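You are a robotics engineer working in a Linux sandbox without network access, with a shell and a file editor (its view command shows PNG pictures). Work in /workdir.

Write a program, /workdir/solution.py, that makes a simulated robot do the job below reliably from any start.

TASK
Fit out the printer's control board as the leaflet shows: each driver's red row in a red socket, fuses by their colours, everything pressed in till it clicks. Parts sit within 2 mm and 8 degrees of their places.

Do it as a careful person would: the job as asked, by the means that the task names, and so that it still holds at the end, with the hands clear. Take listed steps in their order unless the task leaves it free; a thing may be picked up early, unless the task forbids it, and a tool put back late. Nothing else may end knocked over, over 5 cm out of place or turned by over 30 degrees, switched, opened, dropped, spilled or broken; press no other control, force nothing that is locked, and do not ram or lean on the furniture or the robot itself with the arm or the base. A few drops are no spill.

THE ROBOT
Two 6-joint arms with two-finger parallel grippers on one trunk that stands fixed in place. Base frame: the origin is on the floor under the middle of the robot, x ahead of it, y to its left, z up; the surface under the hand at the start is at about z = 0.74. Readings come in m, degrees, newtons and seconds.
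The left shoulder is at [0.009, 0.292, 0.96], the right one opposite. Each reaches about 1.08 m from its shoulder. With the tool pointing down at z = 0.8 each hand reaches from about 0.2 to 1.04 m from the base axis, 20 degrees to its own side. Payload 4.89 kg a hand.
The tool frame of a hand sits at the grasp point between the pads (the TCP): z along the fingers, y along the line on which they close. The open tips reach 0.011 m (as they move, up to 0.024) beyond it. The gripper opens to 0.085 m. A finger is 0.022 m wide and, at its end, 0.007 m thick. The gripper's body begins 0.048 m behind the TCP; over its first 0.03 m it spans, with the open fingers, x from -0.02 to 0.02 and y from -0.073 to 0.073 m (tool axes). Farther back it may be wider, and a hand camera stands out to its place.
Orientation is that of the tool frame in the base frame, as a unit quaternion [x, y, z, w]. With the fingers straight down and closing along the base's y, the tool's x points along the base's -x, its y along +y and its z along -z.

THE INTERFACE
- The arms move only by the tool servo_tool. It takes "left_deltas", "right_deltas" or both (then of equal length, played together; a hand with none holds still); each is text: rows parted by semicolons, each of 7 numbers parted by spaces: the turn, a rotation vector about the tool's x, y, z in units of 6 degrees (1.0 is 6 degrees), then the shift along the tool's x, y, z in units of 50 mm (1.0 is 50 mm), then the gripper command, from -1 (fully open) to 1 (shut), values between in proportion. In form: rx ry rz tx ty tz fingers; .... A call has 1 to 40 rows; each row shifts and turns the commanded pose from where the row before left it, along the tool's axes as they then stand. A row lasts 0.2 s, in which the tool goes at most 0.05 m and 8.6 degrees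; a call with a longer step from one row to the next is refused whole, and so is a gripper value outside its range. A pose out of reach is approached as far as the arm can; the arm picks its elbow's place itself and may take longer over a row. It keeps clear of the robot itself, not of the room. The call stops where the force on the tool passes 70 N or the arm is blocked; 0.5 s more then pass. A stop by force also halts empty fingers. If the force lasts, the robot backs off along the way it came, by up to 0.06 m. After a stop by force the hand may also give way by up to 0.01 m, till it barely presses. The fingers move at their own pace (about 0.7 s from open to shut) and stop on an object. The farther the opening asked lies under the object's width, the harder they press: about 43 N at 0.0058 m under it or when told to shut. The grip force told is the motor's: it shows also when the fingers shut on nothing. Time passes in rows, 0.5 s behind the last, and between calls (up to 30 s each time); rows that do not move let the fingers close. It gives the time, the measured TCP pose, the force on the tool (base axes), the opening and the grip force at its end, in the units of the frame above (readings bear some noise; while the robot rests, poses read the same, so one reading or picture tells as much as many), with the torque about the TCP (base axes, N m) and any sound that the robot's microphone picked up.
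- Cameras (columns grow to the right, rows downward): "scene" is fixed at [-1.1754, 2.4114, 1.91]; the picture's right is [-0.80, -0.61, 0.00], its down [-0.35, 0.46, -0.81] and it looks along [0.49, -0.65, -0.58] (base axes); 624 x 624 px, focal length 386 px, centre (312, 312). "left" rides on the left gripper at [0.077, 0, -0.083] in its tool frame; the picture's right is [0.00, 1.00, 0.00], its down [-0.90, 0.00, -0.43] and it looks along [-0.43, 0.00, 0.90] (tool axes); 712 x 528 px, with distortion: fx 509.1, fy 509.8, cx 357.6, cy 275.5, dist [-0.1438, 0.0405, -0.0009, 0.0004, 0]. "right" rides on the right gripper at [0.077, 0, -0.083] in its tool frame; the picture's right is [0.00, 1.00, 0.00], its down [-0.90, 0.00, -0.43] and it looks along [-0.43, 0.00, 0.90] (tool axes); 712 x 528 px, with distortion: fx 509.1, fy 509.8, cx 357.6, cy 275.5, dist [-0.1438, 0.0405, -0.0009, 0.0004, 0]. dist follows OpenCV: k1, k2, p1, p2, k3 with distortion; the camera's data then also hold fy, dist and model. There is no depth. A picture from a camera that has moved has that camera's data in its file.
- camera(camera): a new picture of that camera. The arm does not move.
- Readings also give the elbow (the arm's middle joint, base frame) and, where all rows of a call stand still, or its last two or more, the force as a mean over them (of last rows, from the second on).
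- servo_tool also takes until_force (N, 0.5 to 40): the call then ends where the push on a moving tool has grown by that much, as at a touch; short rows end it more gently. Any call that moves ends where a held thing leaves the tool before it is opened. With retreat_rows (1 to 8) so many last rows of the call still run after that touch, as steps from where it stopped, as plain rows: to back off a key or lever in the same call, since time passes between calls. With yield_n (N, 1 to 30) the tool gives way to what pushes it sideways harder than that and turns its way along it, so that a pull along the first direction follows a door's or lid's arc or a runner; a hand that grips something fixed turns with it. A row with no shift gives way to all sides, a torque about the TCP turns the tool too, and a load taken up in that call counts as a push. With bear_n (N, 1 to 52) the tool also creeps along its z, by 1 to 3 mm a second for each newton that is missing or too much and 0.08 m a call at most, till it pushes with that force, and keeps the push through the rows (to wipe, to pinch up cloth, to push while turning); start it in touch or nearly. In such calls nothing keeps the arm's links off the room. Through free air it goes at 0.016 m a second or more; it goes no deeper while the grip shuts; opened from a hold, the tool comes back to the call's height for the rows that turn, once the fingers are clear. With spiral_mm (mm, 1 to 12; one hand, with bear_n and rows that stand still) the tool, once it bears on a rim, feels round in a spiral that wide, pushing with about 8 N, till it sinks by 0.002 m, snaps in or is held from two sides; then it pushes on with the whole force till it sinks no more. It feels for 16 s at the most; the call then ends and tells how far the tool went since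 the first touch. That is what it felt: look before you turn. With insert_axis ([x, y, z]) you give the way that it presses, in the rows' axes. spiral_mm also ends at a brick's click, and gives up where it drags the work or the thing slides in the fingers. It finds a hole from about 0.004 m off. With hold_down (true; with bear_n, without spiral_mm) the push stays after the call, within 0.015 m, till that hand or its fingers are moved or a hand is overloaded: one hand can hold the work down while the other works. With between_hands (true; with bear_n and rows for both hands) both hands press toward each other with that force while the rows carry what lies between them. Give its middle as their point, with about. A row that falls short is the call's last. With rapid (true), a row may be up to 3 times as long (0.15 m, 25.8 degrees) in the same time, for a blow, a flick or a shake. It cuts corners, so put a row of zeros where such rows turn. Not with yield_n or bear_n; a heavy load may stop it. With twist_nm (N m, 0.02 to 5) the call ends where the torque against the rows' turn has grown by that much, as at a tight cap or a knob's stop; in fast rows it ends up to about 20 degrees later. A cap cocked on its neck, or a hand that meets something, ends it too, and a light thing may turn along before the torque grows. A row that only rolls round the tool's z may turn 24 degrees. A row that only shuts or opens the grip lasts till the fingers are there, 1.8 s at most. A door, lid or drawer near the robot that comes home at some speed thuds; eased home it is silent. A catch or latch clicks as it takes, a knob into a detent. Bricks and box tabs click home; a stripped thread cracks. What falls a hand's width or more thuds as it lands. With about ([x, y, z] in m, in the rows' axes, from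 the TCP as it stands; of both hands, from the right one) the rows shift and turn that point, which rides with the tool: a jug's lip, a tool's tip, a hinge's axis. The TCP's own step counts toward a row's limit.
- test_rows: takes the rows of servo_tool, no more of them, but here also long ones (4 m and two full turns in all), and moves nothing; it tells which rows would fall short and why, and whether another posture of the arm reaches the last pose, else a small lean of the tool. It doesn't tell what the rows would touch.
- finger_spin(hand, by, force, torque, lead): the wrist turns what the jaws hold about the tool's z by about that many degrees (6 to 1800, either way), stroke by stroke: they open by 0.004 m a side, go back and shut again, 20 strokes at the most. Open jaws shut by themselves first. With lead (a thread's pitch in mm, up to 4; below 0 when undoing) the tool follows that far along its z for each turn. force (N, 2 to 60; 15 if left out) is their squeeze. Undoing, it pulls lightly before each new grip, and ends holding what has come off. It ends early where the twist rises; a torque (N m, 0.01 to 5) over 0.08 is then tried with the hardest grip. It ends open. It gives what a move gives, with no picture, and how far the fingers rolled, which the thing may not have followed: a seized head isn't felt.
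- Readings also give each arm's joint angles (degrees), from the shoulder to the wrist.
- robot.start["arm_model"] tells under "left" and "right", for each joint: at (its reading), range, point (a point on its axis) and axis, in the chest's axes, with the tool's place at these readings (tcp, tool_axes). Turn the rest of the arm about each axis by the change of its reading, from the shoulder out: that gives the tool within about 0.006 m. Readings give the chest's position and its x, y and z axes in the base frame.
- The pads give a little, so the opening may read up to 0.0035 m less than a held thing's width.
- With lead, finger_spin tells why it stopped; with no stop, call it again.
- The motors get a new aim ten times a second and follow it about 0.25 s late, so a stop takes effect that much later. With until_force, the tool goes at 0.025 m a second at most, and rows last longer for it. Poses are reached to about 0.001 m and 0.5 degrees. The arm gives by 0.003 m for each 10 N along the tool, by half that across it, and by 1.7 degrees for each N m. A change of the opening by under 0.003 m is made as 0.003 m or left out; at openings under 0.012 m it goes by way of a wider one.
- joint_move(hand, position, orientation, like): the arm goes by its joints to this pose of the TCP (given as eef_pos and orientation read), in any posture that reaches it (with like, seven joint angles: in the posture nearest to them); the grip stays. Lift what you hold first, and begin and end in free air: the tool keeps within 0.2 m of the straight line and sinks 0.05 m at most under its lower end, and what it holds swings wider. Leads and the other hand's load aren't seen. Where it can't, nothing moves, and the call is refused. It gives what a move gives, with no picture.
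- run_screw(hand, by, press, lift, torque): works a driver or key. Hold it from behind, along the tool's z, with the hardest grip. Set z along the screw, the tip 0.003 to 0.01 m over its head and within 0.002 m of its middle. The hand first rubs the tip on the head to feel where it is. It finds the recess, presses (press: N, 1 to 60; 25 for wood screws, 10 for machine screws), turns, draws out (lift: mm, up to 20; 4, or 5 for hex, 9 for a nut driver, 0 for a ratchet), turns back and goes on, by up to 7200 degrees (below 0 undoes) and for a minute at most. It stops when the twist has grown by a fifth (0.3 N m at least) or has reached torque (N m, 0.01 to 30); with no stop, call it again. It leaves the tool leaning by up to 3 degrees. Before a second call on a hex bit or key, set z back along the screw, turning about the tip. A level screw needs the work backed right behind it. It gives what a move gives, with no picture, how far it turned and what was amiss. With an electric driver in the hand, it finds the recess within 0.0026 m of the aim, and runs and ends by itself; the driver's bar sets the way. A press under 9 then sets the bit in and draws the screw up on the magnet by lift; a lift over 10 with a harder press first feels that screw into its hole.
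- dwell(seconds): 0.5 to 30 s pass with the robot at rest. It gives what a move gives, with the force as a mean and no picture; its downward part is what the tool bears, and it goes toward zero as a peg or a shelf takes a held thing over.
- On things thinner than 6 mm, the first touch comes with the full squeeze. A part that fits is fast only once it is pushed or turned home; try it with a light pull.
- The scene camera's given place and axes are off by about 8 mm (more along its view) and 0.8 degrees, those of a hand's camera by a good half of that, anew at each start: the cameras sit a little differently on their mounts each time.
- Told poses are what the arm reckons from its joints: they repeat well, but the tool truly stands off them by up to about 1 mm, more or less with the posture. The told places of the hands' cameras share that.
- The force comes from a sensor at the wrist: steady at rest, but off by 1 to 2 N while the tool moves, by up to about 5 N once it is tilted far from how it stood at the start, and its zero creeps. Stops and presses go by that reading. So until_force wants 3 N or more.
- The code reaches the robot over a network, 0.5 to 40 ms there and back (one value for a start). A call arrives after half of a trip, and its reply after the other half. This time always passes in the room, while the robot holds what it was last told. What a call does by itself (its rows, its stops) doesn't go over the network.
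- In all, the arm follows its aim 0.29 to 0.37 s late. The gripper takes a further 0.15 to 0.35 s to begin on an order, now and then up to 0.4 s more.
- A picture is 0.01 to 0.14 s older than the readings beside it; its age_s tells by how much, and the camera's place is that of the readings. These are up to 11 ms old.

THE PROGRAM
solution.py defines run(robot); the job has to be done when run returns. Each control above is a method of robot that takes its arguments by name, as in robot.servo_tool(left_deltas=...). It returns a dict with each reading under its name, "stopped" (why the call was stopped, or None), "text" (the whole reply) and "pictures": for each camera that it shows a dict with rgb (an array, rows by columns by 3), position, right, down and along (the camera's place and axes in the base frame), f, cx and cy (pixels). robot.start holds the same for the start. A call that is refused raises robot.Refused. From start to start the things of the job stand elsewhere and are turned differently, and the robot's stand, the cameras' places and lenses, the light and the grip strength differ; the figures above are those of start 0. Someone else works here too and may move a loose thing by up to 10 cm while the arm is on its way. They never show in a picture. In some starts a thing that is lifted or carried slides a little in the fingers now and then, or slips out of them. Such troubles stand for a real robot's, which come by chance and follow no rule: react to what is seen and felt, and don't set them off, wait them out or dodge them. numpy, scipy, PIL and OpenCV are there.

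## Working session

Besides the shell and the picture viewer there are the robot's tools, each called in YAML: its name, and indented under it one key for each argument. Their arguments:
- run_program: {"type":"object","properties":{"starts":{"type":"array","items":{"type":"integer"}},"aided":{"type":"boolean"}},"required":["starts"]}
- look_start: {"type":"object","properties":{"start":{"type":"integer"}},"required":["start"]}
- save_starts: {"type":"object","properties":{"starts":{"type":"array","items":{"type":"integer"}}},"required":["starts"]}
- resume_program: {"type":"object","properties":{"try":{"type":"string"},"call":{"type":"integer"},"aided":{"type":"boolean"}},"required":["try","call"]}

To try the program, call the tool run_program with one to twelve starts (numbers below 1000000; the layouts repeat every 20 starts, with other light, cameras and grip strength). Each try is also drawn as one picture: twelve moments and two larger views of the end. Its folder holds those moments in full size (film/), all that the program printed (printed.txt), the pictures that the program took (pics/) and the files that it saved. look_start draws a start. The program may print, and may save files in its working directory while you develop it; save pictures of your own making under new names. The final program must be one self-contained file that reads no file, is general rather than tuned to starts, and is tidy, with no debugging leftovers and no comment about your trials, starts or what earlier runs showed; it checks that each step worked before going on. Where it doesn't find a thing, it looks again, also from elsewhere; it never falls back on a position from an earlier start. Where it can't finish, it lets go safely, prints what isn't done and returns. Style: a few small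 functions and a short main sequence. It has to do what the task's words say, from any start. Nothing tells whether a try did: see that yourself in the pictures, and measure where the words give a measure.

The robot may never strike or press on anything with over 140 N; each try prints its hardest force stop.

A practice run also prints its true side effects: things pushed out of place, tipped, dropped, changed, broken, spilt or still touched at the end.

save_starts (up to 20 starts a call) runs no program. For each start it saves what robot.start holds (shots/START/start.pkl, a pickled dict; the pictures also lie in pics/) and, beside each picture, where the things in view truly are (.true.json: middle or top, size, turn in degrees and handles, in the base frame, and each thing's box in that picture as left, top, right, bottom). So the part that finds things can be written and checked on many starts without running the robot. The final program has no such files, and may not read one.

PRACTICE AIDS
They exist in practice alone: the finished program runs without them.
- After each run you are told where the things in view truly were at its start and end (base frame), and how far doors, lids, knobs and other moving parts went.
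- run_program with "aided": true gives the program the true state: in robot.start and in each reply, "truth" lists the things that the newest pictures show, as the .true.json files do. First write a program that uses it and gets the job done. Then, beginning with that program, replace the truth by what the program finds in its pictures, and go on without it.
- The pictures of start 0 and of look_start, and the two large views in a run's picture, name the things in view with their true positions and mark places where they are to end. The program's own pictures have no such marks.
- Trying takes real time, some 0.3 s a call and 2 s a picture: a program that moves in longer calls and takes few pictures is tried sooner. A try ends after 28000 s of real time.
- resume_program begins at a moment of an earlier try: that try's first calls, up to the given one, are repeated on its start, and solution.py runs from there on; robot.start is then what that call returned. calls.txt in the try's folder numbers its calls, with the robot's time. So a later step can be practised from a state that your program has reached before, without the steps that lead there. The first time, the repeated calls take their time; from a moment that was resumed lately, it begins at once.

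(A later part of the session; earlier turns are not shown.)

```bash
cd /workdir && cat src/00_head.py src/10_geom.py src/20_models.py src/40_arm.py
```

```text
"""Fit out the printer's control board: drivers, fuses, relay, terminal plugs, fan mount.

One arm does the work. Its camera is calibrated on the board, and every thing is found by fitting a
box model to pictures. Lying parts go by way of a free spot near the table's edge, where the hand
has room to tilt and take them by their top end. Poses are 4x4 matrices, in metres, in the base frame.
"""
from copy import copy
from dataclasses import dataclass, replace
from functools import cache, cached_property, lru_cache
from itertools import product

import cv2
import numpy as np
from scipy.ndimage import maximum_filter1d
from scipy.optimize import least_squares
from scipy.spatial.distance import cdist
from scipy.spatial.transform import Rotation

MM = 0.001
X, Y, Z = np.eye(3)
TABLE_Z = 0.74
SAFE_Z = TABLE_Z + 0.108


class Trouble(Exception):
    """A step that did not work out."""


# ---------------------------------------------------------------- geometry

def unit(v):
    return np.asarray(v, float) / np.linalg.norm(v, axis=-1, keepdims=True)


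def turn(axis, degrees):
    return Rotation.from_rotvec(unit(axis) * np.radians(degrees)).as_matrix()


def heading(degrees):
    return np.array([np.cos(np.radians(degrees)), np.sin(np.radians(degrees)), 0.0])


def bearing(v):
    return np.degrees(np.arctan2(v[1], v[0]))


def angle(a, b):
    return np.degrees(np.arccos(np.clip(unit(a) @ unit(b), -1, 1)))


def axes(z, x):
    """The rotation with this z axis whose x axis is nearest to x."""
    z = unit(z)
    x = unit(x - z * (x @ z))
    return np.c_[x, np.cross(z, x), z]


def pose(position=(0, 0, 0), rotation=np.eye(3)):
    T = np.eye(4)
    T[:3, :3], T[:3, 3] = rotation, position
    return T


def inverse(T):
    return pose(-T[:3, :3].T @ T[:3, 3], T[:3, :3].T)


def apply(T, points):
    return points @ T[:3, :3].T + T[:3, 3]


def shifted(T, shift):
    return pose(T[:3, 3] + shift, T[:3, :3])


def nudged(T, step, pivot):
    """T turned by the rotation vector step[:3] about the pivot and shifted by step[3:]."""
    R = Rotation.from_rotvec(step[:3]).as_matrix()
    return pose(pivot + step[3:] - R @ pivot, R) @ T


def step_to(A, B, pivot):
    """The step that nudges B to A."""
    change = A @ inverse(B)
    return np.r_[Rotation.from_matrix(change[:3, :3]).as_rotvec(), apply(change, pivot) - pivot]


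def distance(A, B):
    return np.linalg.norm(A[:3, 3] - B[:3, 3])


def swivel(A, B):
    """The angle between the orientations of two poses."""
    return np.degrees(np.arccos(np.clip((np.sum(A[:3, :3] * B[:3, :3]) - 1) / 2, -1, 1)))


def span(middle, size):
    return middle - size / 2, middle + size / 2


class Shape:
    """Boxes (material, x range, y range, z range in mm) in a thing's own frame."""

    def __init__(self, boxes):
        self.boxes = list(boxes)
        self.material = np.array([list(MATERIALS).index(box[0]) for box in self.boxes])
        ranges = np.sort([box[1:] for box in self.boxes], axis=2) * MM
        self.low, self.high = ranges[..., 0], ranges[..., 1]
        self.corners = np.array([corner for box in ranges for corner in product(*box)])
        self.middle = (self.low.min(0) + self.high.max(0)) / 2
        self.size = self.high.max(0) - self.low.min(0)
        self.radius = np.linalg.norm(self.corners - self.middle, axis=1).max()
        self.area = self.size.prod() / self.size.min() / MM ** 2

    @cached_property
    def outline(self):
        """Points along all box edges, and their directions."""
        points, directions = [], []
        for (low, high), axis in product(zip(self.low, self.high), range(3)):
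            count = int((high[axis] - low[axis]) / max(self.radius / 50, 0.7 * MM))
            steps = list(zip(low, high))
            steps[axis] = np.linspace(low[axis], high[axis], count + 2)[1:-1]
            points += product(*steps)
            directions += [np.eye(3)[axis]] * 4 * count
        return np.array(points), np.array(directions)

    @cached_property
    def cloud(self):
        """Points throughout the boxes, at most 15 mm apart."""
        return np.array([point for ends in zip(self.low, self.high)
                         for point in product(*(np.linspace(a, b, 2 + int((b - a) / 0.015)) for a, b in zip(*ends)))])


@dataclass(eq=False)
class Thing:
    """A shape at a pose."""
    shape: Shape
    pose: np.ndarray

    def at(self, T):
        return Thing(self.shape, T)

    def on(self, lines):
        """The thing with its middle where the lines (point, direction) cross. On a single line it keeps its height."""
        across = [(np.eye(3) - np.outer(way, way), point - self.middle) for point, way in lines]
        shift = np.linalg.solve(sum(A for A, _ in across) + 1e-4 * np.outer(Z, Z), sum(A @ gap for A, gap in across))
        return self.at(shifted(self.pose, shift))

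    @property
    def middle(self):
        return apply(self.pose, self.shape.middle)

    @property
    def corners(self):
        return apply(self.pose, self.shape.corners)

    def cast(self, origin, rays):
        """Distance, material (0 for a miss) and face axis of each ray's first hit."""
        shape, towards = self.shape, self.middle - origin
        hits = np.zeros((3, len(rays)))
        hits[0] = np.inf
        close = towards @ towards - (rays @ towards) ** 2 < shape.radius ** 2
        start = apply(inverse(self.pose), origin)
        slope = (1 / (rays[close] @ self.pose[:3, :3] + 1e-12)).T.astype(np.float32)[:, None]
        a, b = ((side - start).T.astype(np.float32)[..., None] * slope for side in (shape.low, shape.high))
        entries = np.minimum(a, b)
        near, far = entries.max(0), np.maximum(a, b).min(0)
        near[(near > far) | (far < 0)] = np.inf
        box, ray = near.argmin(0), np.arange(near.shape[1])
        hits[:, close] = near[box, ray], shape.material[box] * np.isfinite(near[box, ray]), entries[:, box, ray].argmax(0)
        return hits

    @cached_property
    def points(self):
        return np.r_[self.corners, apply(self.pose, self.shape.outline[0])]

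    def clearance(self, points, most):
        """The distance to the nearest of the points, or most if that is less."""
        shape, local = self.shape, apply(inverse(self.pose), points)
        local = local[(np.abs(local - shape.middle) < shape.size / 2 + most).all(1), None]
        return np.linalg.norm(np.maximum(np.maximum(shape.low - local, local - shape.high), 0), axis=2).min(initial=most)

    def room(self, others, most):
        """The distance to the nearest of the other things, or most if that is less."""
        near = [other for other in others if self.clearance(other.middle[None], other.shape.radius + most) < other.shape.radius + most]
        return min((a.clearance(b.points, most) for other in near for a, b in ((self, other), (other, self))), default=most)


# ---------------------------------------------------------------- the things

# Each material's colour relative to the table top, and how readily its pixels show each tint.
TINTS = ("pale", "dark", "red", "orange", "yellow", "green", "blue")
MATERIALS = {
    "table": ((1.0, 1.0, 1.0), {"pale": 1}),
    "steel": ((1.0, 1.0, 1.0), {"pale": 1}),
    "white": ((1.2, 1.2, 1.2), {"pale": 1}),
    "grey": ((0.6, 0.6, 0.6), {"pale": 1, "dark": 0.3}),
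    "black": ((0.25, 0.25, 0.25), {"dark": 1}),
    "red": ((1.0, 0.2, 0.2), {"red": 1}),
    "orange": ((1.2, 0.65, 0.15), {"orange": 1}),
    "yellow": ((1.2, 1.05, 0.2), {"yellow": 1}),
    "gold": ((1.0, 0.8, 0.35), {"yellow": 0.5, "orange": 0.5, "pale": 0.5, "dark": 0.1}),
    "pins": ((1.0, 0.9, 0.65), {"yellow": 0.5, "orange": 0.5, "pale": 0.8, "dark": 0.1, "red": 0.1}),
    "green": ((0.3, 0.8, 0.35), {"green": 1}),
    "pcb": ((0.2, 0.35, 0.25), {"green": 0.6, "dark": 0.2, "pale": 0.7}),
    "blue": ((0.2, 0.4, 0.9), {"blue": 1, "dark": 0.1}),
}
COLOURS = np.array([colour for colour, _ in MATERIALS.values()])
LOG_ODDS = np.log([[shown.get(tint, 0.04) for tint in TINTS] for _, shown in MATERIALS.values()])


class Part(Shape):
    """A part, upright as it sits on the board.

    It is first spotted as a patch of its colour. rests are the turns (axis, degrees) in which it can lie. handles are the ways to hold it: the axis
    along which the jaws close, the height and the width there, and how low the fingertips may go if
    it is to be put in that way, all in mm. A keyed part fits only one way round.
    """

    def __init__(self, name, colour, keyed, boxes, rests, handles):
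        super().__init__(boxes)
        self.name, self.keyed, self.handles = name, keyed, handles
        self.tint = next(iter(MATERIALS[colour][1]))
        self.patch = max(np.sort(np.ptp(box[1:], axis=1))[1:].prod() for box in boxes if box[0] == colour)
        turns = [turn(*rest) for rest in rests]
        self.rests = [pose([*-(R @ self.middle)[:2], -(self.corners @ R[2]).min()], R) for R in turns]


DRIVER = Part(
    "driver", "blue", True,
    [("white", span(0, 15.2), span(0, 20.3), (2.45, 4.05)), ("blue", span(0, 10), span(0, 14), (4.05, 17))]
    + [box for colour, x in (("red", -6.35), ("black", 6.35))
       for box in ((colour, span(x, 2.5), span(0, 20.3), (0, 2.45)), (colour, span(x, 2.5), span(0, 20.3), (4.05, 5)),
                   ("pins", span(x, 0.7), span(0, 18.8), (-6, 0)))],
    [(Y, 102), (Y, -102), (Y, 0), (X, 104), (X, -104), (X, 180)],
    [(Y, 10, 14, 5.7), (X, 10, 10, 5.7), (Y, 2.4, 20.3, None), (X, 2.4, 15.2, None), (Z, 5.5, 23, None)])
FUSES = [Part(
    f"{colour} fuse", colour, False,
    [(colour, span(0, 4.8), span(0, 18.6), (0, 10.5)), (colour, span(0, 5.5), span(0, 19), (10.5, 12.6))]
    + [("steel", span(0, 0.7), span(y, 5.2), (-6.5, 0)) for y in (-4.65, 4.65)],
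    [(Y, 88), (X, 90), (X, 180)],
    [(Y, 7, 19, 1.5), (X, 7, 5.5, 1.5), (Y, 7, 19, None), (Z, 3, 19.1, None)])
    for colour in ("red", "blue", "yellow")]
RELAY = Part(
    "relay", "black", False,
    [("black", span(0, 22), span(0, 15.5), (0, 24))]
    + [("gold", span(x, 0.8), span(0, 9.8), (-7.9, 0)) for x in (-4.55, 4.55)],
    [(X, 90), (Y, 90), (X, 180)],
    [(X, 14, 22, 2), (Y, 14, 15.6, 2), (X, 12, 22, None), (Y, 12, 15.6, None), (Z, 8, 32, None)])
PLUG = Part(
    "plug", "green", True,
    [("green", span(0, 20.4), span(0, 11.2), (8, 22)), ("green", span(0, 19), (-2, 4.5), (0, 8))]
    + [box for x in (-7.62, -2.54, 2.54, 7.62) for box in (("steel", span(x, 3.3), span(0.45, 3.3), (21.7, 22.1)),
                                                           ("black", span(x, 3.2), (-5.65, -4.6), (11, 15.5)))],
    [(X, 90), (X, -90), (X, 0), (Y, 90), (Y, -90), (X, 180)],
    [(Y, 18.5, 11.2, 14.6), (X, 14, 20.4, None), (Y, 14, 11.2, None), (Z, 11, 22, None)])
FAN_MOUNT = Part(
    "fan mount", "black", False,
    [("orange", span(0, 147.2), span(0, 43.8), (0, 4.8)), ("black", span(0, 39.5), span(0, 39.5), (4.8, 14.6))]
    + [box for x in (-80, 80) for box in (("orange", span(x, 16.8), span(0, 4), (0, 7.7)),
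                                          ("orange", span(x, 4), span(0, 16.8), (0, 7.7)))],
    [(X, 0)],
    [(Y, 9, 40, 5.8), (X, 9, 40, 5.8)])
PARTS = [FAN_MOUNT, PLUG, DRIVER, *FUSES, RELAY]

# The board's frame is in the middle of its top face: x along the row of drivers, y towards that row.
BOARD_HEIGHT = 53.7 * MM
DRIVER_X, FUSE_X, PLUG_X = (-56, -28, 0, 28, 56), (-74, -48, -22), (42, 72)
BOARD = Shape(
    [("steel", span(0, 200), span(0, 110), (-53.7, -5)),
     ("pcb", span(0, 180), span(0, 96), (-1.6, 0)),
     ("white", span(12, 18.2), span(-27, 18.2), (0, 8))]
    + [box for x in DRIVER_X for box in (("red", span(x - 6.35, 4.8), span(20, 23.2), (0, 8.5)),
                                         ("black", (x - 3.95, x + 8.75), span(20, 23.2), (0, 8.5)))]
    + [box for fuse, x in zip(FUSES, FUSE_X) for box in (("black", span(x, 6.4), span(-25, 22), (0, 9)),
                                                         (fuse.tint, span(x, 16), span(-42.25, 7.6), (-1, 0.02)))]
    + [box for x in PLUG_X for box in (("green", span(x, 23.8), span(-30.5, 11.8), (0, 9)),
                                       ("green", span(x, 23.8), (-26, -24.6), (9, 15)))]
    + [box for x in (-80, 80) for box in (("steel", span(x, 8), span(20, 8), (0, 33)),
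                                          ("steel", span(x, 4.5), span(20, 4.5), (33, 39)))])
RACK_Y = (-58, 0, 58)
RACK = Shape([("steel", span(0, 43.6), span(0, 167.6), (-1, 0))] + [("grey", span(0, 9.5), span(y, 26), (0, 11)) for y in RACK_Y])


@dataclass(frozen=True)
class Seat:
    """Where a part belongs on the board and how deep it goes in, in mm.

    A socket that grips right behind its mouth has a rim: the shift that sets the part on it instead.
    """
    part: Part
    place: tuple
    depth: float
    rim: tuple = None


# In the leaflet's order.
SEATS = ([Seat(DRIVER, (x, 20, 8.5), 6) for x in DRIVER_X]
         + [Seat(fuse, (x, -25, 9), 6.5, (0, 4.6, 0)) for fuse, x in zip(FUSES, FUSE_X)]
         + [Seat(RELAY, (12, -27, 8), 7.9, (3.3, 0, 0))]
         + [Seat(PLUG, (x, -32.15, 1), 8, (0, -4.2, 0)) for x in PLUG_X]
         + [Seat(FAN_MOUNT, (0, 20, 33), 6)])


def fingertip(gap):
    """How far the fingertips reach beyond the TCP: they swing on links as the jaws close."""
    return np.sqrt(0.05715 ** 2 - (gap / 2 - 0.0051) ** 2) - 0.0328


@cache
def hand_shape(half):
    """The gripper and its camera in the tool's frame, with the jaws half mm from the middle."""
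    tip = fingertip(2 * half * MM) / MM
    fingers = [("black", span(0, width), (side * half, side * (half + thickness)), (tip - back, tip - front))
               for side in (-1, 1)
               for width, thickness, front, back in ((22, 7.5, 0, 20), (22, 13, 20, 38), (27, 27, 36, 50), (39, 36, 50, 75))]
    return Shape(fingers + [("black", span(0, 44), span(0, 2 * max(54, half + 36)), (-90, -48)),
                            ("black", span(0, 82), span(0, 84), (-200, -88)),
                            ("black", (-58, -27), span(0, 50), (-115, -71)),
                            ("black", (61, 101), span(0, 50), (-114, -73)),
                            ("black", (37, 101), span(0, 50), (-130, -110))])


def hand_at(tool, gap):
    return Thing(hand_shape(round(gap / MM * 2) / 4), tool)


# ---------------------------------------------------------------- the arm

class Arm:
    """One arm with its gripper and camera. held is the part in the fingers, in the tool's frame."""
    GIVE = 0.5 * MM
    BALL = unit([way for way in product((-1, 0, 1), repeat=3) if any(way)])

    def __init__(self, robot, side):
        self.robot, self.side = robot, side
        self.mount, self.clicks, self.held = np.zeros(6), 0, None
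        self.read(robot.start)
        self.aim, self.opening = self.tool, self.gap
        self.lens = inverse(self.tool) @ told_pose(robot.start["pictures"][side])
        model = robot.start["arm_model"][side]
        points, sideways = np.array(model["point"]), np.array(model["axis"][1])
        self.base = points[0] + robot.start["chest position"]
        self.upper, self.fore = (np.linalg.norm(np.cross(points[k] - points[j], sideways)) for j, k in ((1, 3), (3, 4)))
        self.offset = (points[5] - points[0]) @ sideways
        self.hand = (model["tcp"] - points[5]) @ model["tool_axes"][2]
        self.wrist = (points[6] - points[5]) @ model["axis"][5] * -np.sign(self.offset)
        self.limits = np.array(model["range"])[[0, 1, 3, 4, 5, 6]]

    def read(self, reply):
        self.reply = reply
        self.clicks += any(sound in str(reply.get("heard")) for sound in ("snap", "click"))
        self.tool = pose(reply[f"{self.side}_eef_pos"], Rotation.from_quat(reply[f"{self.side}_orientation"]).as_matrix())
        self.gap, self.force = reply[f"{self.side}_finger_gap"], np.array(reply[f"{self.side}_force"])

    def posture(self, T):
        """Joint angles for a tool pose (elbow up), the places of the wrist's housings, and the reach to spare."""
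        along = T[:3, 2]
        centre = T[:3, 3] - self.hand * along - self.base
        swing = bearing(centre) - np.degrees(np.arcsin(np.clip(self.offset / np.hypot(*centre[:2]), -1, 1)))
        ahead, sideways = heading(swing), heading(swing + 90)
        link = unit(np.cross(along, sideways))
        wrist = centre - self.wrist * link - self.offset * sideways
        length = np.linalg.norm(wrist)
        cosine = (length ** 2 - self.upper ** 2 - self.fore ** 2) / (2 * self.upper * self.fore)
        elbow = np.arccos(np.clip(cosine, -1, 1))
        shoulder = (np.arctan2(wrist @ ahead, wrist[2])
                    - np.arctan2(self.fore * np.sin(elbow), self.upper + self.fore * np.cos(elbow)))
        joints = np.degrees([np.radians(swing), shoulder, elbow, shoulder + elbow + np.arctan2(link[2], link @ ahead),
                             np.arccos(along @ sideways), np.arctan2(-link @ T[:3, 1], -link @ T[:3, 0])])
        forearm = np.sin(shoulder + elbow) * ahead + np.cos(shoulder + elbow) * Z
        housings = [wrist + 0.04 * forearm, wrist - 0.08 * self.offset * sideways, wrist + self.offset * sideways, centre]
        return joints, self.base + housings, self.upper + self.fore - length

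    def bulk(self, T):
        """Points on balls that enclose the forearm's end and the wrist."""
        return (self.posture(T)[1][:, None] + 0.05 * self.BALL).reshape(-1, 3)

    def reaches(self, T, spare=4 * MM):
        joints, _, left = self.posture(T)
        within = (joints > self.limits[:, 0] + (5, 5, -2, 5, 5, 3)) & (joints < self.limits[:, 1] - (5, 5, 15, 5, 5, 3))
        return left > spare and within.all() and 22 < joints[4] < 158

    def between(self, A, B, step):
        """Poses after A up to B on a straight line, rolling the way that the last joint can."""
        rolls = [self.posture(T)[0][5] for T in (A, B)]
        count = int(max(distance(A, B) / step, swivel(A, B) / 7.5, abs(rolls[1] - rolls[0]) / 19)) + 1
        while True:
            poses = []
            for t in np.arange(1, count + 1) / count:
                along = unit((1 - t) * A[:3, 2] + t * B[:3, 2])
                T = pose((1 - t) * A[:3, 3] + t * B[:3, 3], axes(along, np.cross(along, [0.3, 0.5, 0.8])))
                roll = self.posture(T)[0][5] - (1 - t) * rolls[0] - t * rolls[1]
                poses.append(T @ pose(rotation=turn(Z, roll)))
            if max(map(swivel, [A] + poses, poses)) < 8.3:
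                return poses
            count = int(count * 1.15) + 1

    def play(self, poses, **options):
        """Lead the tool through closely spaced poses. Tells whether it got to the end."""
        while poses:
            rows, aim, poses = [], self.aim, self.between(self.aim, poses[0], 0.045) + poses[1:]
            for T in poses[:40]:
                T = shifted(T, (T - aim)[:3, 3].round(4) - (T - aim)[:3, 3])
                step, aim = inverse(aim) @ T, T
                rows.append([*Rotation.from_matrix(step[:3, :3]).as_rotvec(degrees=True) / 6, *step[:3, 3] / 0.05,
                             np.clip(1 - self.opening / 0.0425, -1, 1)])
            text = "; ".join(" ".join(f"{value:.5f}" for value in row) for row in rows)
            try:
                self.read(self.robot.servo_tool(**{f"{self.side}_deltas": text}, **options))
            except self.robot.Refused as refusal:
                raise Trouble(f"a move was refused: {refusal}")
            if "leant" in self.reply["text"]: print("LEANT", [l for l in self.reply["text"].splitlines() if "leant" in l])  # DBG
            self.aim = self.abreast(aim) if self.reply["stopped"] else aim
            if distance(self.aim, self.tool) > 2 * MM or swivel(self.aim, self.tool) > 1:
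                self.aim = self.tool
            self.check_grip()
            if self.reply["stopped"]:
                return False
            poses = poses[40:]
        return True

    def abreast(self, T):
        """The pose, at the tool's height."""
        return shifted(T, (self.tool - T)[2, 3] * Z)

    def check_grip(self):
        if self.held and (self.gap < 2 * MM or "left the tool" in str(self.reply["stopped"])):
            self.held = None
            raise Trouble("it is not in the fingers")

    def move(self, target, step=0.03, **options):
        return self.play(self.between(self.aim, target, step), **options)

    def bear(self, force, aside=np.zeros(3)):
        """Push straight down with that force, and shift sideways. The aim is left as far below the tool as the arm gives."""
        aim = shifted(self.aim, aside * (1, 1, 0))
        self.play([aim] * 4, bear_n=force, insert_axis=[-float(value) for value in aim[2, :3]])
        self.aim = shifted(self.abreast(aim), -self.GIVE * force * Z)

    def jaws(self, opening):
        self.opening = opening
        self.play([self.aim])
        self.wait()

    def wait(self, seconds=0.5):
        self.read(self.robot.dwell(seconds=seconds))
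        self.check_grip()

    def look(self):
        self.wait()
        return View(self.robot.camera(camera=self.side)["pictures"][self.side], self.mount, self.lens, self.gap)
```

```bash
cd /workdir && cat src/50_bench.py src/60_plan.py
```

```text
# ---------------------------------------------------------------- the bench

DOWN = axes(-Z, -X)


def righted(T, most=30):
    """The pose with the tool tilted by no more than that many degrees."""
    excess = angle(T[:3, 2], -Z) - most
    return pose(T[:3, 3], turn(np.cross(Z, T[:3, 2]), excess) @ T[:3, :3]) if excess > 0 else T


class Bench:
    """The working arm, the seats that are still empty, and what is known of the table and the things on it."""

    def __init__(self, arm, board):
        self.arm, self.board, self.seats = arm, board, list(SEATS)
        self.table = self.rack = self.way_back = self.watched = None
        self.loose, self.hints, self.failures = [], [], []

    def scene(self, without=None):
        return [thing for thing in (self.board, self.rack, *self.loose) if thing and thing is not without]

    def lift(self, points, floor):
        """How far the points must rise to be above the floor. Out beyond the table's edge they may be lower."""
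        overhang = np.maximum(self.table.overhang(points) - 0.01, 0) if self.table else 0
        return (floor - 4 * overhang - points[:, 2]).max()

    def raised(self, T):
        """The pose at travelling height. An empty hand passes over everything; a part is carried just clear of what is below."""
        arm = self.arm
        if not arm.held:
            return shifted(T, max(self.lift(np.r_[hand_at(T, 0.03).corners, arm.bulk(T)], SAFE_Z), 0) * Z)
        points = np.r_[apply(T, hand_at(T, arm.gap).shape.cloud), apply(T @ arm.held.pose, arm.held.shape.cloud), arm.bulk(T)]
        return shifted(T, self.lift(points, self.table.relief(*self.scene())[self.table.cell(points)] + 0.01) * Z)

    def route(self, *stops):
        """Poses by way of the stops, each high enough for its neighbours too."""
        stops, step = [self.raised(T) for T in stops], 0.015 if self.arm.held else 0.028
        path = stops[:1] + [self.raised(T) for A, B in zip(stops, stops[1:]) for T in self.arm.between(A, B, step)]
        heights = maximum_filter1d([T[2, 3] for T in path], 3)
        return [shifted(T, (z - T[2, 3]) * Z) for T, z in zip(path, heights)] + stops[-1:]

    def routes(self, start, end):
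        """Ways between two poses, best first. A tilted hand is righted on the spot, and parts go round the board."""
        arm, A, B = self.arm, righted(start), righted(end)
        found, way = [self.route(start, A, B, end)], arm.between(A, B, 0.01)
        for corner in apply(self.board.pose, np.array(list(product((-0.15, 0.15), (-0.105, 0.105), (0,))))) if arm.held else ():
            if -self.table.overhang(corner[None])[0] > 0.05:
                before, after = (np.linalg.norm(corner - T[:3, 3]) for T in (A, B))
                found.append(self.route(start, A, pose(corner, way[int(len(way) * before / (before + after))][:3, :3]), B, end))
        yield from sorted(found, key=lambda path: sum((T[2, 3] - TABLE_Z) ** 2 for T in path))
        yield self.route(start, end)
        ahead = bearing((start + end)[:3, 3] / 2 - arm.base)
        yield self.route(start, pose([*(arm.base + 0.7 * heading(ahead))[:2], SAFE_Z + 0.04], turn(Z, ahead) @ DOWN), end)

    def travel(self, T):
        """Go up, and across to above the pose."""
        arm = self.arm
        for path in self.routes(arm.aim, T):
            if all(arm.reaches(P, 0) for P in path):
                break
        path = [P for A, B in zip([arm.aim] + path, path) for P in arm.between(A, B, 0.02 if arm.held else 0.03)]
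        if not arm.play(path):
            raise Trouble(f"the way was blocked: {arm.reply['stopped']}")

    def look_from(self, target, options):
        """A view from the cheapest of the (cost, pose) options that the hand can take, if possible a clear one."""
        arm, around = self.arm, target + 0.012 * np.array([X, -X, Y, -Y])

        def hidden(T):
            eye = apply(T, arm.lens[:3, 3])
            return target[2] < TABLE_Z + 0.03 and self.board.cast(eye, unit(around - eye))[1].any()

        for _, T in sorted(options, key=lambda option: option[0] + 100 * hidden(option[1])):
            if arm.reaches(T, 0.01) and (not self.table or self.table.clearance(np.r_[hand_at(T, 0.085).corners, arm.bulk(T)]) > 0.01):
                arm.opening = 0.085
                self.travel(T)
                return arm.look()
        raise Trouble("there is no view of the place")

    def look_at(self, target, away, earlier=(), lengthwise=np.zeros(3)):
        """A view of the target from about that far away: from above, or else unlike the earlier views."""
        arm, options = self.arm, []
        for yaw, pitch in product(range(0, 360, 15), range(-20, 51, 10)):
            R = turn(Z, yaw) @ turn(Y, pitch) @ DOWN
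            line = R @ arm.lens[:3, :3] @ unit([0, -0.1, 1])
            T = pose(target - away * line - R @ arm.lens[:3, 3], R)
            T = shifted(T, line * distance(T, self.raised(T)) / line[2])
            news = [2 * min(angle(line, target - view.camera[:3, 3]), 35) + 0.4 * min(swivel(T, view.tool), 90)
                    for view in earlier]
            crosswise = 30 * abs(heading(yaw) @ lengthwise)
            options.append((angle(line, -Z) + 0.15 * swivel(T, arm.aim) + crosswise - min(news, default=0), T))
        return self.look_from(target, options)

    def look_beside(self, target, sides):
        """A view from beside the last one. The hand does not turn between them, so the arm errs alike."""
        camera = self.arm.aim @ self.arm.lens
        steps = np.linalg.norm(target - camera[:3, 3]) * np.array([*sides, 0.3 * Y, -0.3 * Y]) @ camera[:3, :3].T
        return self.look_from(target, [(rank, shifted(self.arm.aim, step)) for rank, step in enumerate(steps)])

    def look_twice(self, target, away):
        return [self.look_at(target, away), self.look_beside(target, (0.45 * X, -0.45 * X))]

    def look_around(self, target, away, count):  # DBG
        views = []  # DBG
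        while len(views) < count:  # DBG
            views.append(self.look_at(target, away, views))  # DBG
        return views  # DBG


def choose_arm(robot):
    """Look for the board with both hands. The nearer arm is to work, and the other makes room."""
    arms = [Arm(robot, side) for side in ("left", "right")]
    ahead = (arms[0].tool + arms[1].tool)[:3, 3] / 2 + 0.28 * X
    for aside, arm in product((0, -0.3, 0.3), arms):
        place = arm.aim[:3, 3]
        arm.move(pose(place, turn(Z, bearing(ahead + aside * Y - place)) @ turn(Y, -20) @ DOWN))
        if board := find_board(arm.look(), BOARD):
            worker, idle = sorted(arms, key=lambda arm: np.linalg.norm(arm.base - board.middle))
            outward = 25 * np.sign(idle.base[1])
            idle.move(pose(idle.base + 0.45 * heading(outward) + 0.16 * Z, turn(Z, outward) @ DOWN))
            return Bench(worker, board)
    raise Trouble("the board is not to be seen")


def calibrate(bench):
    """Correct the camera's mount so that four views from different sides agree about the board."""
    tried, sightings = [], []
    while len(sightings) < 4:
        if len(tried) == 12:
            raise Trouble("the board does not show clearly")
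        tried.append(bench.look_at(bench.board.pose[:3, 3], 0.25, tried))
        if board := find_board(tried[-1], bench.board.shape):
            sightings = [(view, seen) for view, seen in sightings if distance(seen.pose, board.pose) < 0.025]
            sightings.append((tried[-1], board))
            bench.board = board
    bench.board = agree(sightings)


def survey(bench, aside=0.0):
    """Map the table, and find the rack and the loose parts."""
    places = [(0.1, 0.27), (0.1, 0), (0.1, -0.27), (0.31, -0.27), (0.31, 0), (0.31, 0.27)]
    views = [bench.look_at(apply(bench.table.pose, np.array([depth, side + aside, 0])), 0.33) for depth, side in places]
    bench.table, bench.rack = Table(views, bench.board), None
    bench.loose, bench.hints = find_parts(views, bench.table, [bench.board], [seat.part for seat in bench.seats])
    bench.table.map_clutter(views, bench.scene())
    bench.rack = find_rack(views, bench.table, bench.scene())
    keep("scene", *bench.scene(), table=vars(bench.table))  # DBG


def find_table(bench):
    """Look along the robot's side of the board for the table's front edge."""
    centre = np.r_[bench.board.middle[:2], TABLE_Z]
    ahead, left = heading(bearing(centre)), heading(bearing(centre) + 90)
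    views = [bench.look_at(centre - 0.2 * ahead + side * left, 0.36) for side in (0.15, -0.15)]
    bench.table = Table(views, bench.board)


def locate_board(bench):
    """Find the board anew: it may have been moved."""
    for away, aside in ((0.3, 0), (0.42, 0), (0.42, 0.15), (0.42, -0.15)):
        view = bench.look_at(bench.board.middle + aside * bench.table.pose[:3, 1], away)
        if board := find_board(view, bench.board.shape):
            bench.board = board
            return refit_board(bench, bench.look_twice(board.pose[:3, 3], 0.25))
    raise Trouble("the board is not to be seen")


def refit_board(bench, views):
    board = fit(views, levelled(bench.board), (0.05, 0.05, 2, 3, 3, 0.3))
    note("refit", (board.middle - bench.board.middle) * 1e3, edge_support(views, board))  # DBG
    if edge_support(views, board) < 0.35:
        raise Trouble("the board is not where it was")
    bench.board = board


def watch_board(bench):
    """Keep pictures of the board as it is now, to tell later what has fallen on it."""
    centre = bench.board.pose[:3, 3]
    views = [bench.look_at(centre, 0.23, lengthwise=bench.board.pose[:3, 0]), bench.look_beside(centre, [0.33 * X])]
    views.append(bench.look_beside(centre, [-0.62 * X, -0.33 * X]))
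    refit_board(bench, views)
    bench.watched = bench.board, views
    keep("watch", bench.board, ns=[v.n for v in views])  # DBG


def find_strays(bench, part):
    """Add the parts of that kind that have come to lie on the board since it was last watched."""
    earlier_board, earlier = bench.watched
    views = [bench.look_from(bench.board.pose[:3, 3], [(0, view.tool)]) for view in earlier]
    refit_board(bench, views)
    board = bench.board
    for view, then in zip(views, earlier):
        view.changed = changes(view, board, then, earlier_board)
    keep("strays", board, ns=[v.n for v in views], earlier=[v.n for v in earlier])  # DBG
    for spot in spots(views[0], part, board.pose[2, 3] + 0.012):
        if board.clearance(spot[None] - 0.02 * Z, 1) < part.radius / 2:
            score, thing = askew(views, part, spot, [board])
            note("stray", spot * 1e3, score, thing and show(thing))  # DBG
            if thing and apart(thing.middle, bench.loose):
                bench.loose.insert(0, thing)


# ---------------------------------------------------------------- planning

@dataclass
class Carry:
    """One way to carry a part: the tool's pose in the part's frame, the width held, and where the part goes."""
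    cost: float
    grip: np.ndarray = None
    width: float = 0.0
    goal: Thing = None
    play: float = 7 * MM

    @property
    def opening(self):
        return max(self.width + self.play, 13 * MM)


def both_ways(carry):
    return [replace(carry, grip=carry.grip @ pose(rotation=turn(Z, roll))) for roll in (0, 180)]


def approach(tool):
    """The steepest way up along the pads."""
    return unit(Z - tool[:3, 1] * tool[2, 1])


def grips(thing, goal, seating):
    """The carries by the part's handles whose fingertips keep off what it rests on now and at the goal."""
    ups, found = [thing.pose[2, :3], goal.pose[2, :3]], []
    for rank, (closing, height, width, lowest) in enumerate(thing.shape.handles):
        if seating and lowest is None or np.abs(ups @ closing).max() > 0.45:
            continue
        centre, width = height * MM * Z, width * MM
        floors = [(up, (thing.shape.corners @ up).min() + 1.2 * MM) for up in ups] + ([(Z, lowest * MM)] if lowest else [])
        tips = np.array(list(product((-0.011, 0.011), (-width / 2 - 0.011, width / 2 + 0.011), (0,))))
        for degrees in range(-24, 25, 3) if seating else range(-78, 79, 3):
            along = turn(closing, degrees) @ unit(closing * (closing @ ups[1]) - ups[1])
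            tilt = angle(along, -ups[0])
            if tilt > 79:
                continue
            frame, tip = axes(along, np.cross(closing, along)), centre + 7 * MM * along
            for up, level in floors * 4:
                away = up - closing * (closing @ up)
                tip = tip + away / (away @ up) * max(level - ((tip + tips @ frame.T) @ up).min(), 0)
            x, _, z = (centre - tip) @ frame / MM
            on_pad = min(11 - abs(x), -z, 5)
            cost = 0.5 * rank + 3 * closing[2] + (tilt / 45) ** 2 + (degrees / (14 if seating else 45)) ** 2 + 0.4 * (5 - on_pad)
            if on_pad > 0.3:
                found += both_ways(Carry(cost, pose(tip - fingertip(width) * along, frame), width, goal))
    return found


def pinches(thing, goal):
    """The carries that get a part out of a tight place by whatever of it the pads can squeeze squarely."""
    part, up, found = thing.shape, thing.pose[2, :3], []
    closings = [*np.eye(3)[np.abs(up) < 0.65], *(heading(yaw) @ thing.pose[:3, :3] for yaw in range(0, 180, 15))]
    for closing, lean, aside, depth in product(closings, range(-40, 41, 20), range(-15, 16, 5), range(7, -9, -3)):
        along = turn(closing, lean) @ unit(closing * (closing @ up) - up)
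        frame = axes(along, np.cross(closing, along))
        tip = part.middle + frame @ (aside, 0, depth) * MM
        points = (np.r_[part.corners, part.outline[0]] - tip) @ frame / MM
        bite = np.minimum(11 - np.abs(points[:, 0]), -points[:, 2])
        across = points[bite > 0, 1]
        low, high = across.min(initial=0), across.max(initial=0)
        touched = [points[(bite > 1.5) & (np.abs(points[:, 1] - side) < 0.4)][:, ::2] for side in (low, high)]
        if high - low > 4 and all(map(len, touched)) and (skew := cdist(*touched).min() / (high - low)) < 0.4:
            cost = (lean / 30) ** 2 + (aside / 7) ** 2 + 0.3 * (7 - depth) + 10 * skew + 15 * (1 - np.abs(closing).max())
            grip = pose(tip + frame[:, 1] * (low + high) / 2 * MM - fingertip((high - low) * MM) * along, frame)
            for play, more in ((7, 0), (3.5, 2)):
                found += both_ways(Carry(cost + more, grip, (high - low) * MM, goal, play * MM))
    return found


def hindrance(bench, tool, gap, scene):
    """A cost for having the hand there: infinite if it cannot be, 0 with plenty of room."""
    arm, hand = bench.arm, hand_at(tool, gap)
    if not (arm.reaches(tool) and arm.reaches(bench.raised(tool), 0)):
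        return np.inf
    bulk = arm.bulk(tool)
    points = np.r_[hand.points, bulk]
    if bench.table.clearance(points) < 0.7 * MM or hand.room(scene, MM) < 0.7 * MM or bench.board.clearance(bulk, 0.01) < 0.01:
        return np.inf
    tight = 1 - hand.at(shifted(tool, 4 * MM * Z)).room(scene, 5 * MM) / (5 * MM)
    failed = sum(distance(tool, T) < 0.015 and swivel(tool, T) < 25 for T in bench.failures)
    return (6 * tight ** 2 + 6 * bench.table.cluttered(points) + 2 * (not arm.reaches(tool, 15 * MM))
            + 100 * max(bench.lift(points, TABLE_Z), 0) + 5 * failed)


def best_carry(bench, thing, carries, scene, limit):
    """The cheapest of the carries, with what hinders it at both ends, if that costs less than the limit."""
    best = Carry(limit)
    for carry in sorted(carries, key=lambda carry: carry.cost):
        for end in (thing, carry.goal):
            tool = end.pose @ carry.grip
            if carry.cost < best.cost:
                carry.cost += hindrance(bench, tool, carry.opening, scene)
            hands = (hand_at(shifted(tool, back * MM * approach(tool)), carry.opening) for back in (0, 5, 10, 20))
            if carry.cost < best.cost and any(hand.room([end, *scene], MM) < 0.7 * MM for hand in hands):
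                carry.cost = np.inf
        best = min(best, carry, key=lambda carry: carry.cost)
    return best if best.goal else Carry(np.inf)


def find_station(bench, scene):
    """A pose on the table near its edge, with free room around, where the hand can come in nearly level."""
    table, options, best = bench.table, [], (np.inf, None)
    level = pose((-0.016, 0, 0.02), turn(Y, -77) @ DOWN)
    for side, yaw, depth in product(np.arange(*table.ends, 0.015), range(-30, 31, 10), (68, 60, 52)):
        station = table.pose @ pose((depth * MM, side, 0), turn(Z, yaw))
        room = min(thing.clearance(station[None, :3, 3], 0.07) for thing in scene)
        if room > 0.025 and bench.arm.reaches(station @ level, 0.01):
            options.append((40 * (0.07 - room) + abs(yaw) / 30 + 5 * abs(side) + (68 - depth) / 10, station))
    for cost, station in sorted(options, key=lambda option: option[0]):
        if cost < best[0]:
            cost += max(hindrance(bench, shifted(station @ level, slack * table.pose[:3, 0]), 0.03, scene) for slack in (0, 2 * MM))
            best = min(best, (cost, station), key=lambda option: option[0])
    if best[1] is None:
        raise Trouble("there is no free place near the table's edge")
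    return best[1]


def seated(board, seat):
    """The seat's part in each way that it may sit on the board."""
    return [Thing(seat.part, board.pose @ pose(np.array(seat.place) * MM, turn(Z, yaw)))
            for yaw in ((0,) if seat.part.keyed else (0, 180))]


def plan(bench, thing, seat, regrasp=5):
    """The next carry on the cheapest way to the seat, by way of up to two stops, and whether it is the last."""
    scene = bench.scene(thing)

    def onward(start, ends, best, ways=grips):
        for rest_of_way, end in sorted(ends, key=lambda pair: pair[0]):
            if rest_of_way < best.cost:
                carry = best_carry(bench, start, ways(start, end, rest_of_way == 0), scene, best.cost - rest_of_way)
                best = min(best, replace(carry, cost=carry.cost + rest_of_way), key=lambda carry: carry.cost)
        return best

    ends = seats = [(0, goal) for goal in seated(bench.board, seat)]
    best = onward(thing, seats, Carry(np.inf))
    if best.cost > 2 * regrasp and thing.shape is not FAN_MOUNT:
        station = find_station(bench, scene)
        stops = [thing.at(station @ pose(rotation=turn(Z, yaw)) @ rest)
                 for rest in thing.shape.rests for yaw in range(0, 360, 90)]
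        for _ in range(2):
            ends = [(onward(stop, ends, Carry(best.cost - regrasp)), stop) for stop in stops]
            ends = [(carry.cost + regrasp, stop) for carry, stop in ends if carry.goal]
            best = onward(thing, ends, best)
        foot = np.r_[thing.middle[:2], thing.corners[:, 2].min() - MM]
        anyhow = thing.at(shifted(thing.pose, station[:3, 3] - foot))
        if np.linalg.norm(anyhow.middle - thing.middle) > 0.03:
            best = onward(thing, [(6 * regrasp, anyhow)], best, lambda start, end, _: pinches(start, end))
    if not best.goal:
        raise Trouble("there is no way to take hold of it")
    return best, any(best.goal is goal for _, goal in seats)
```

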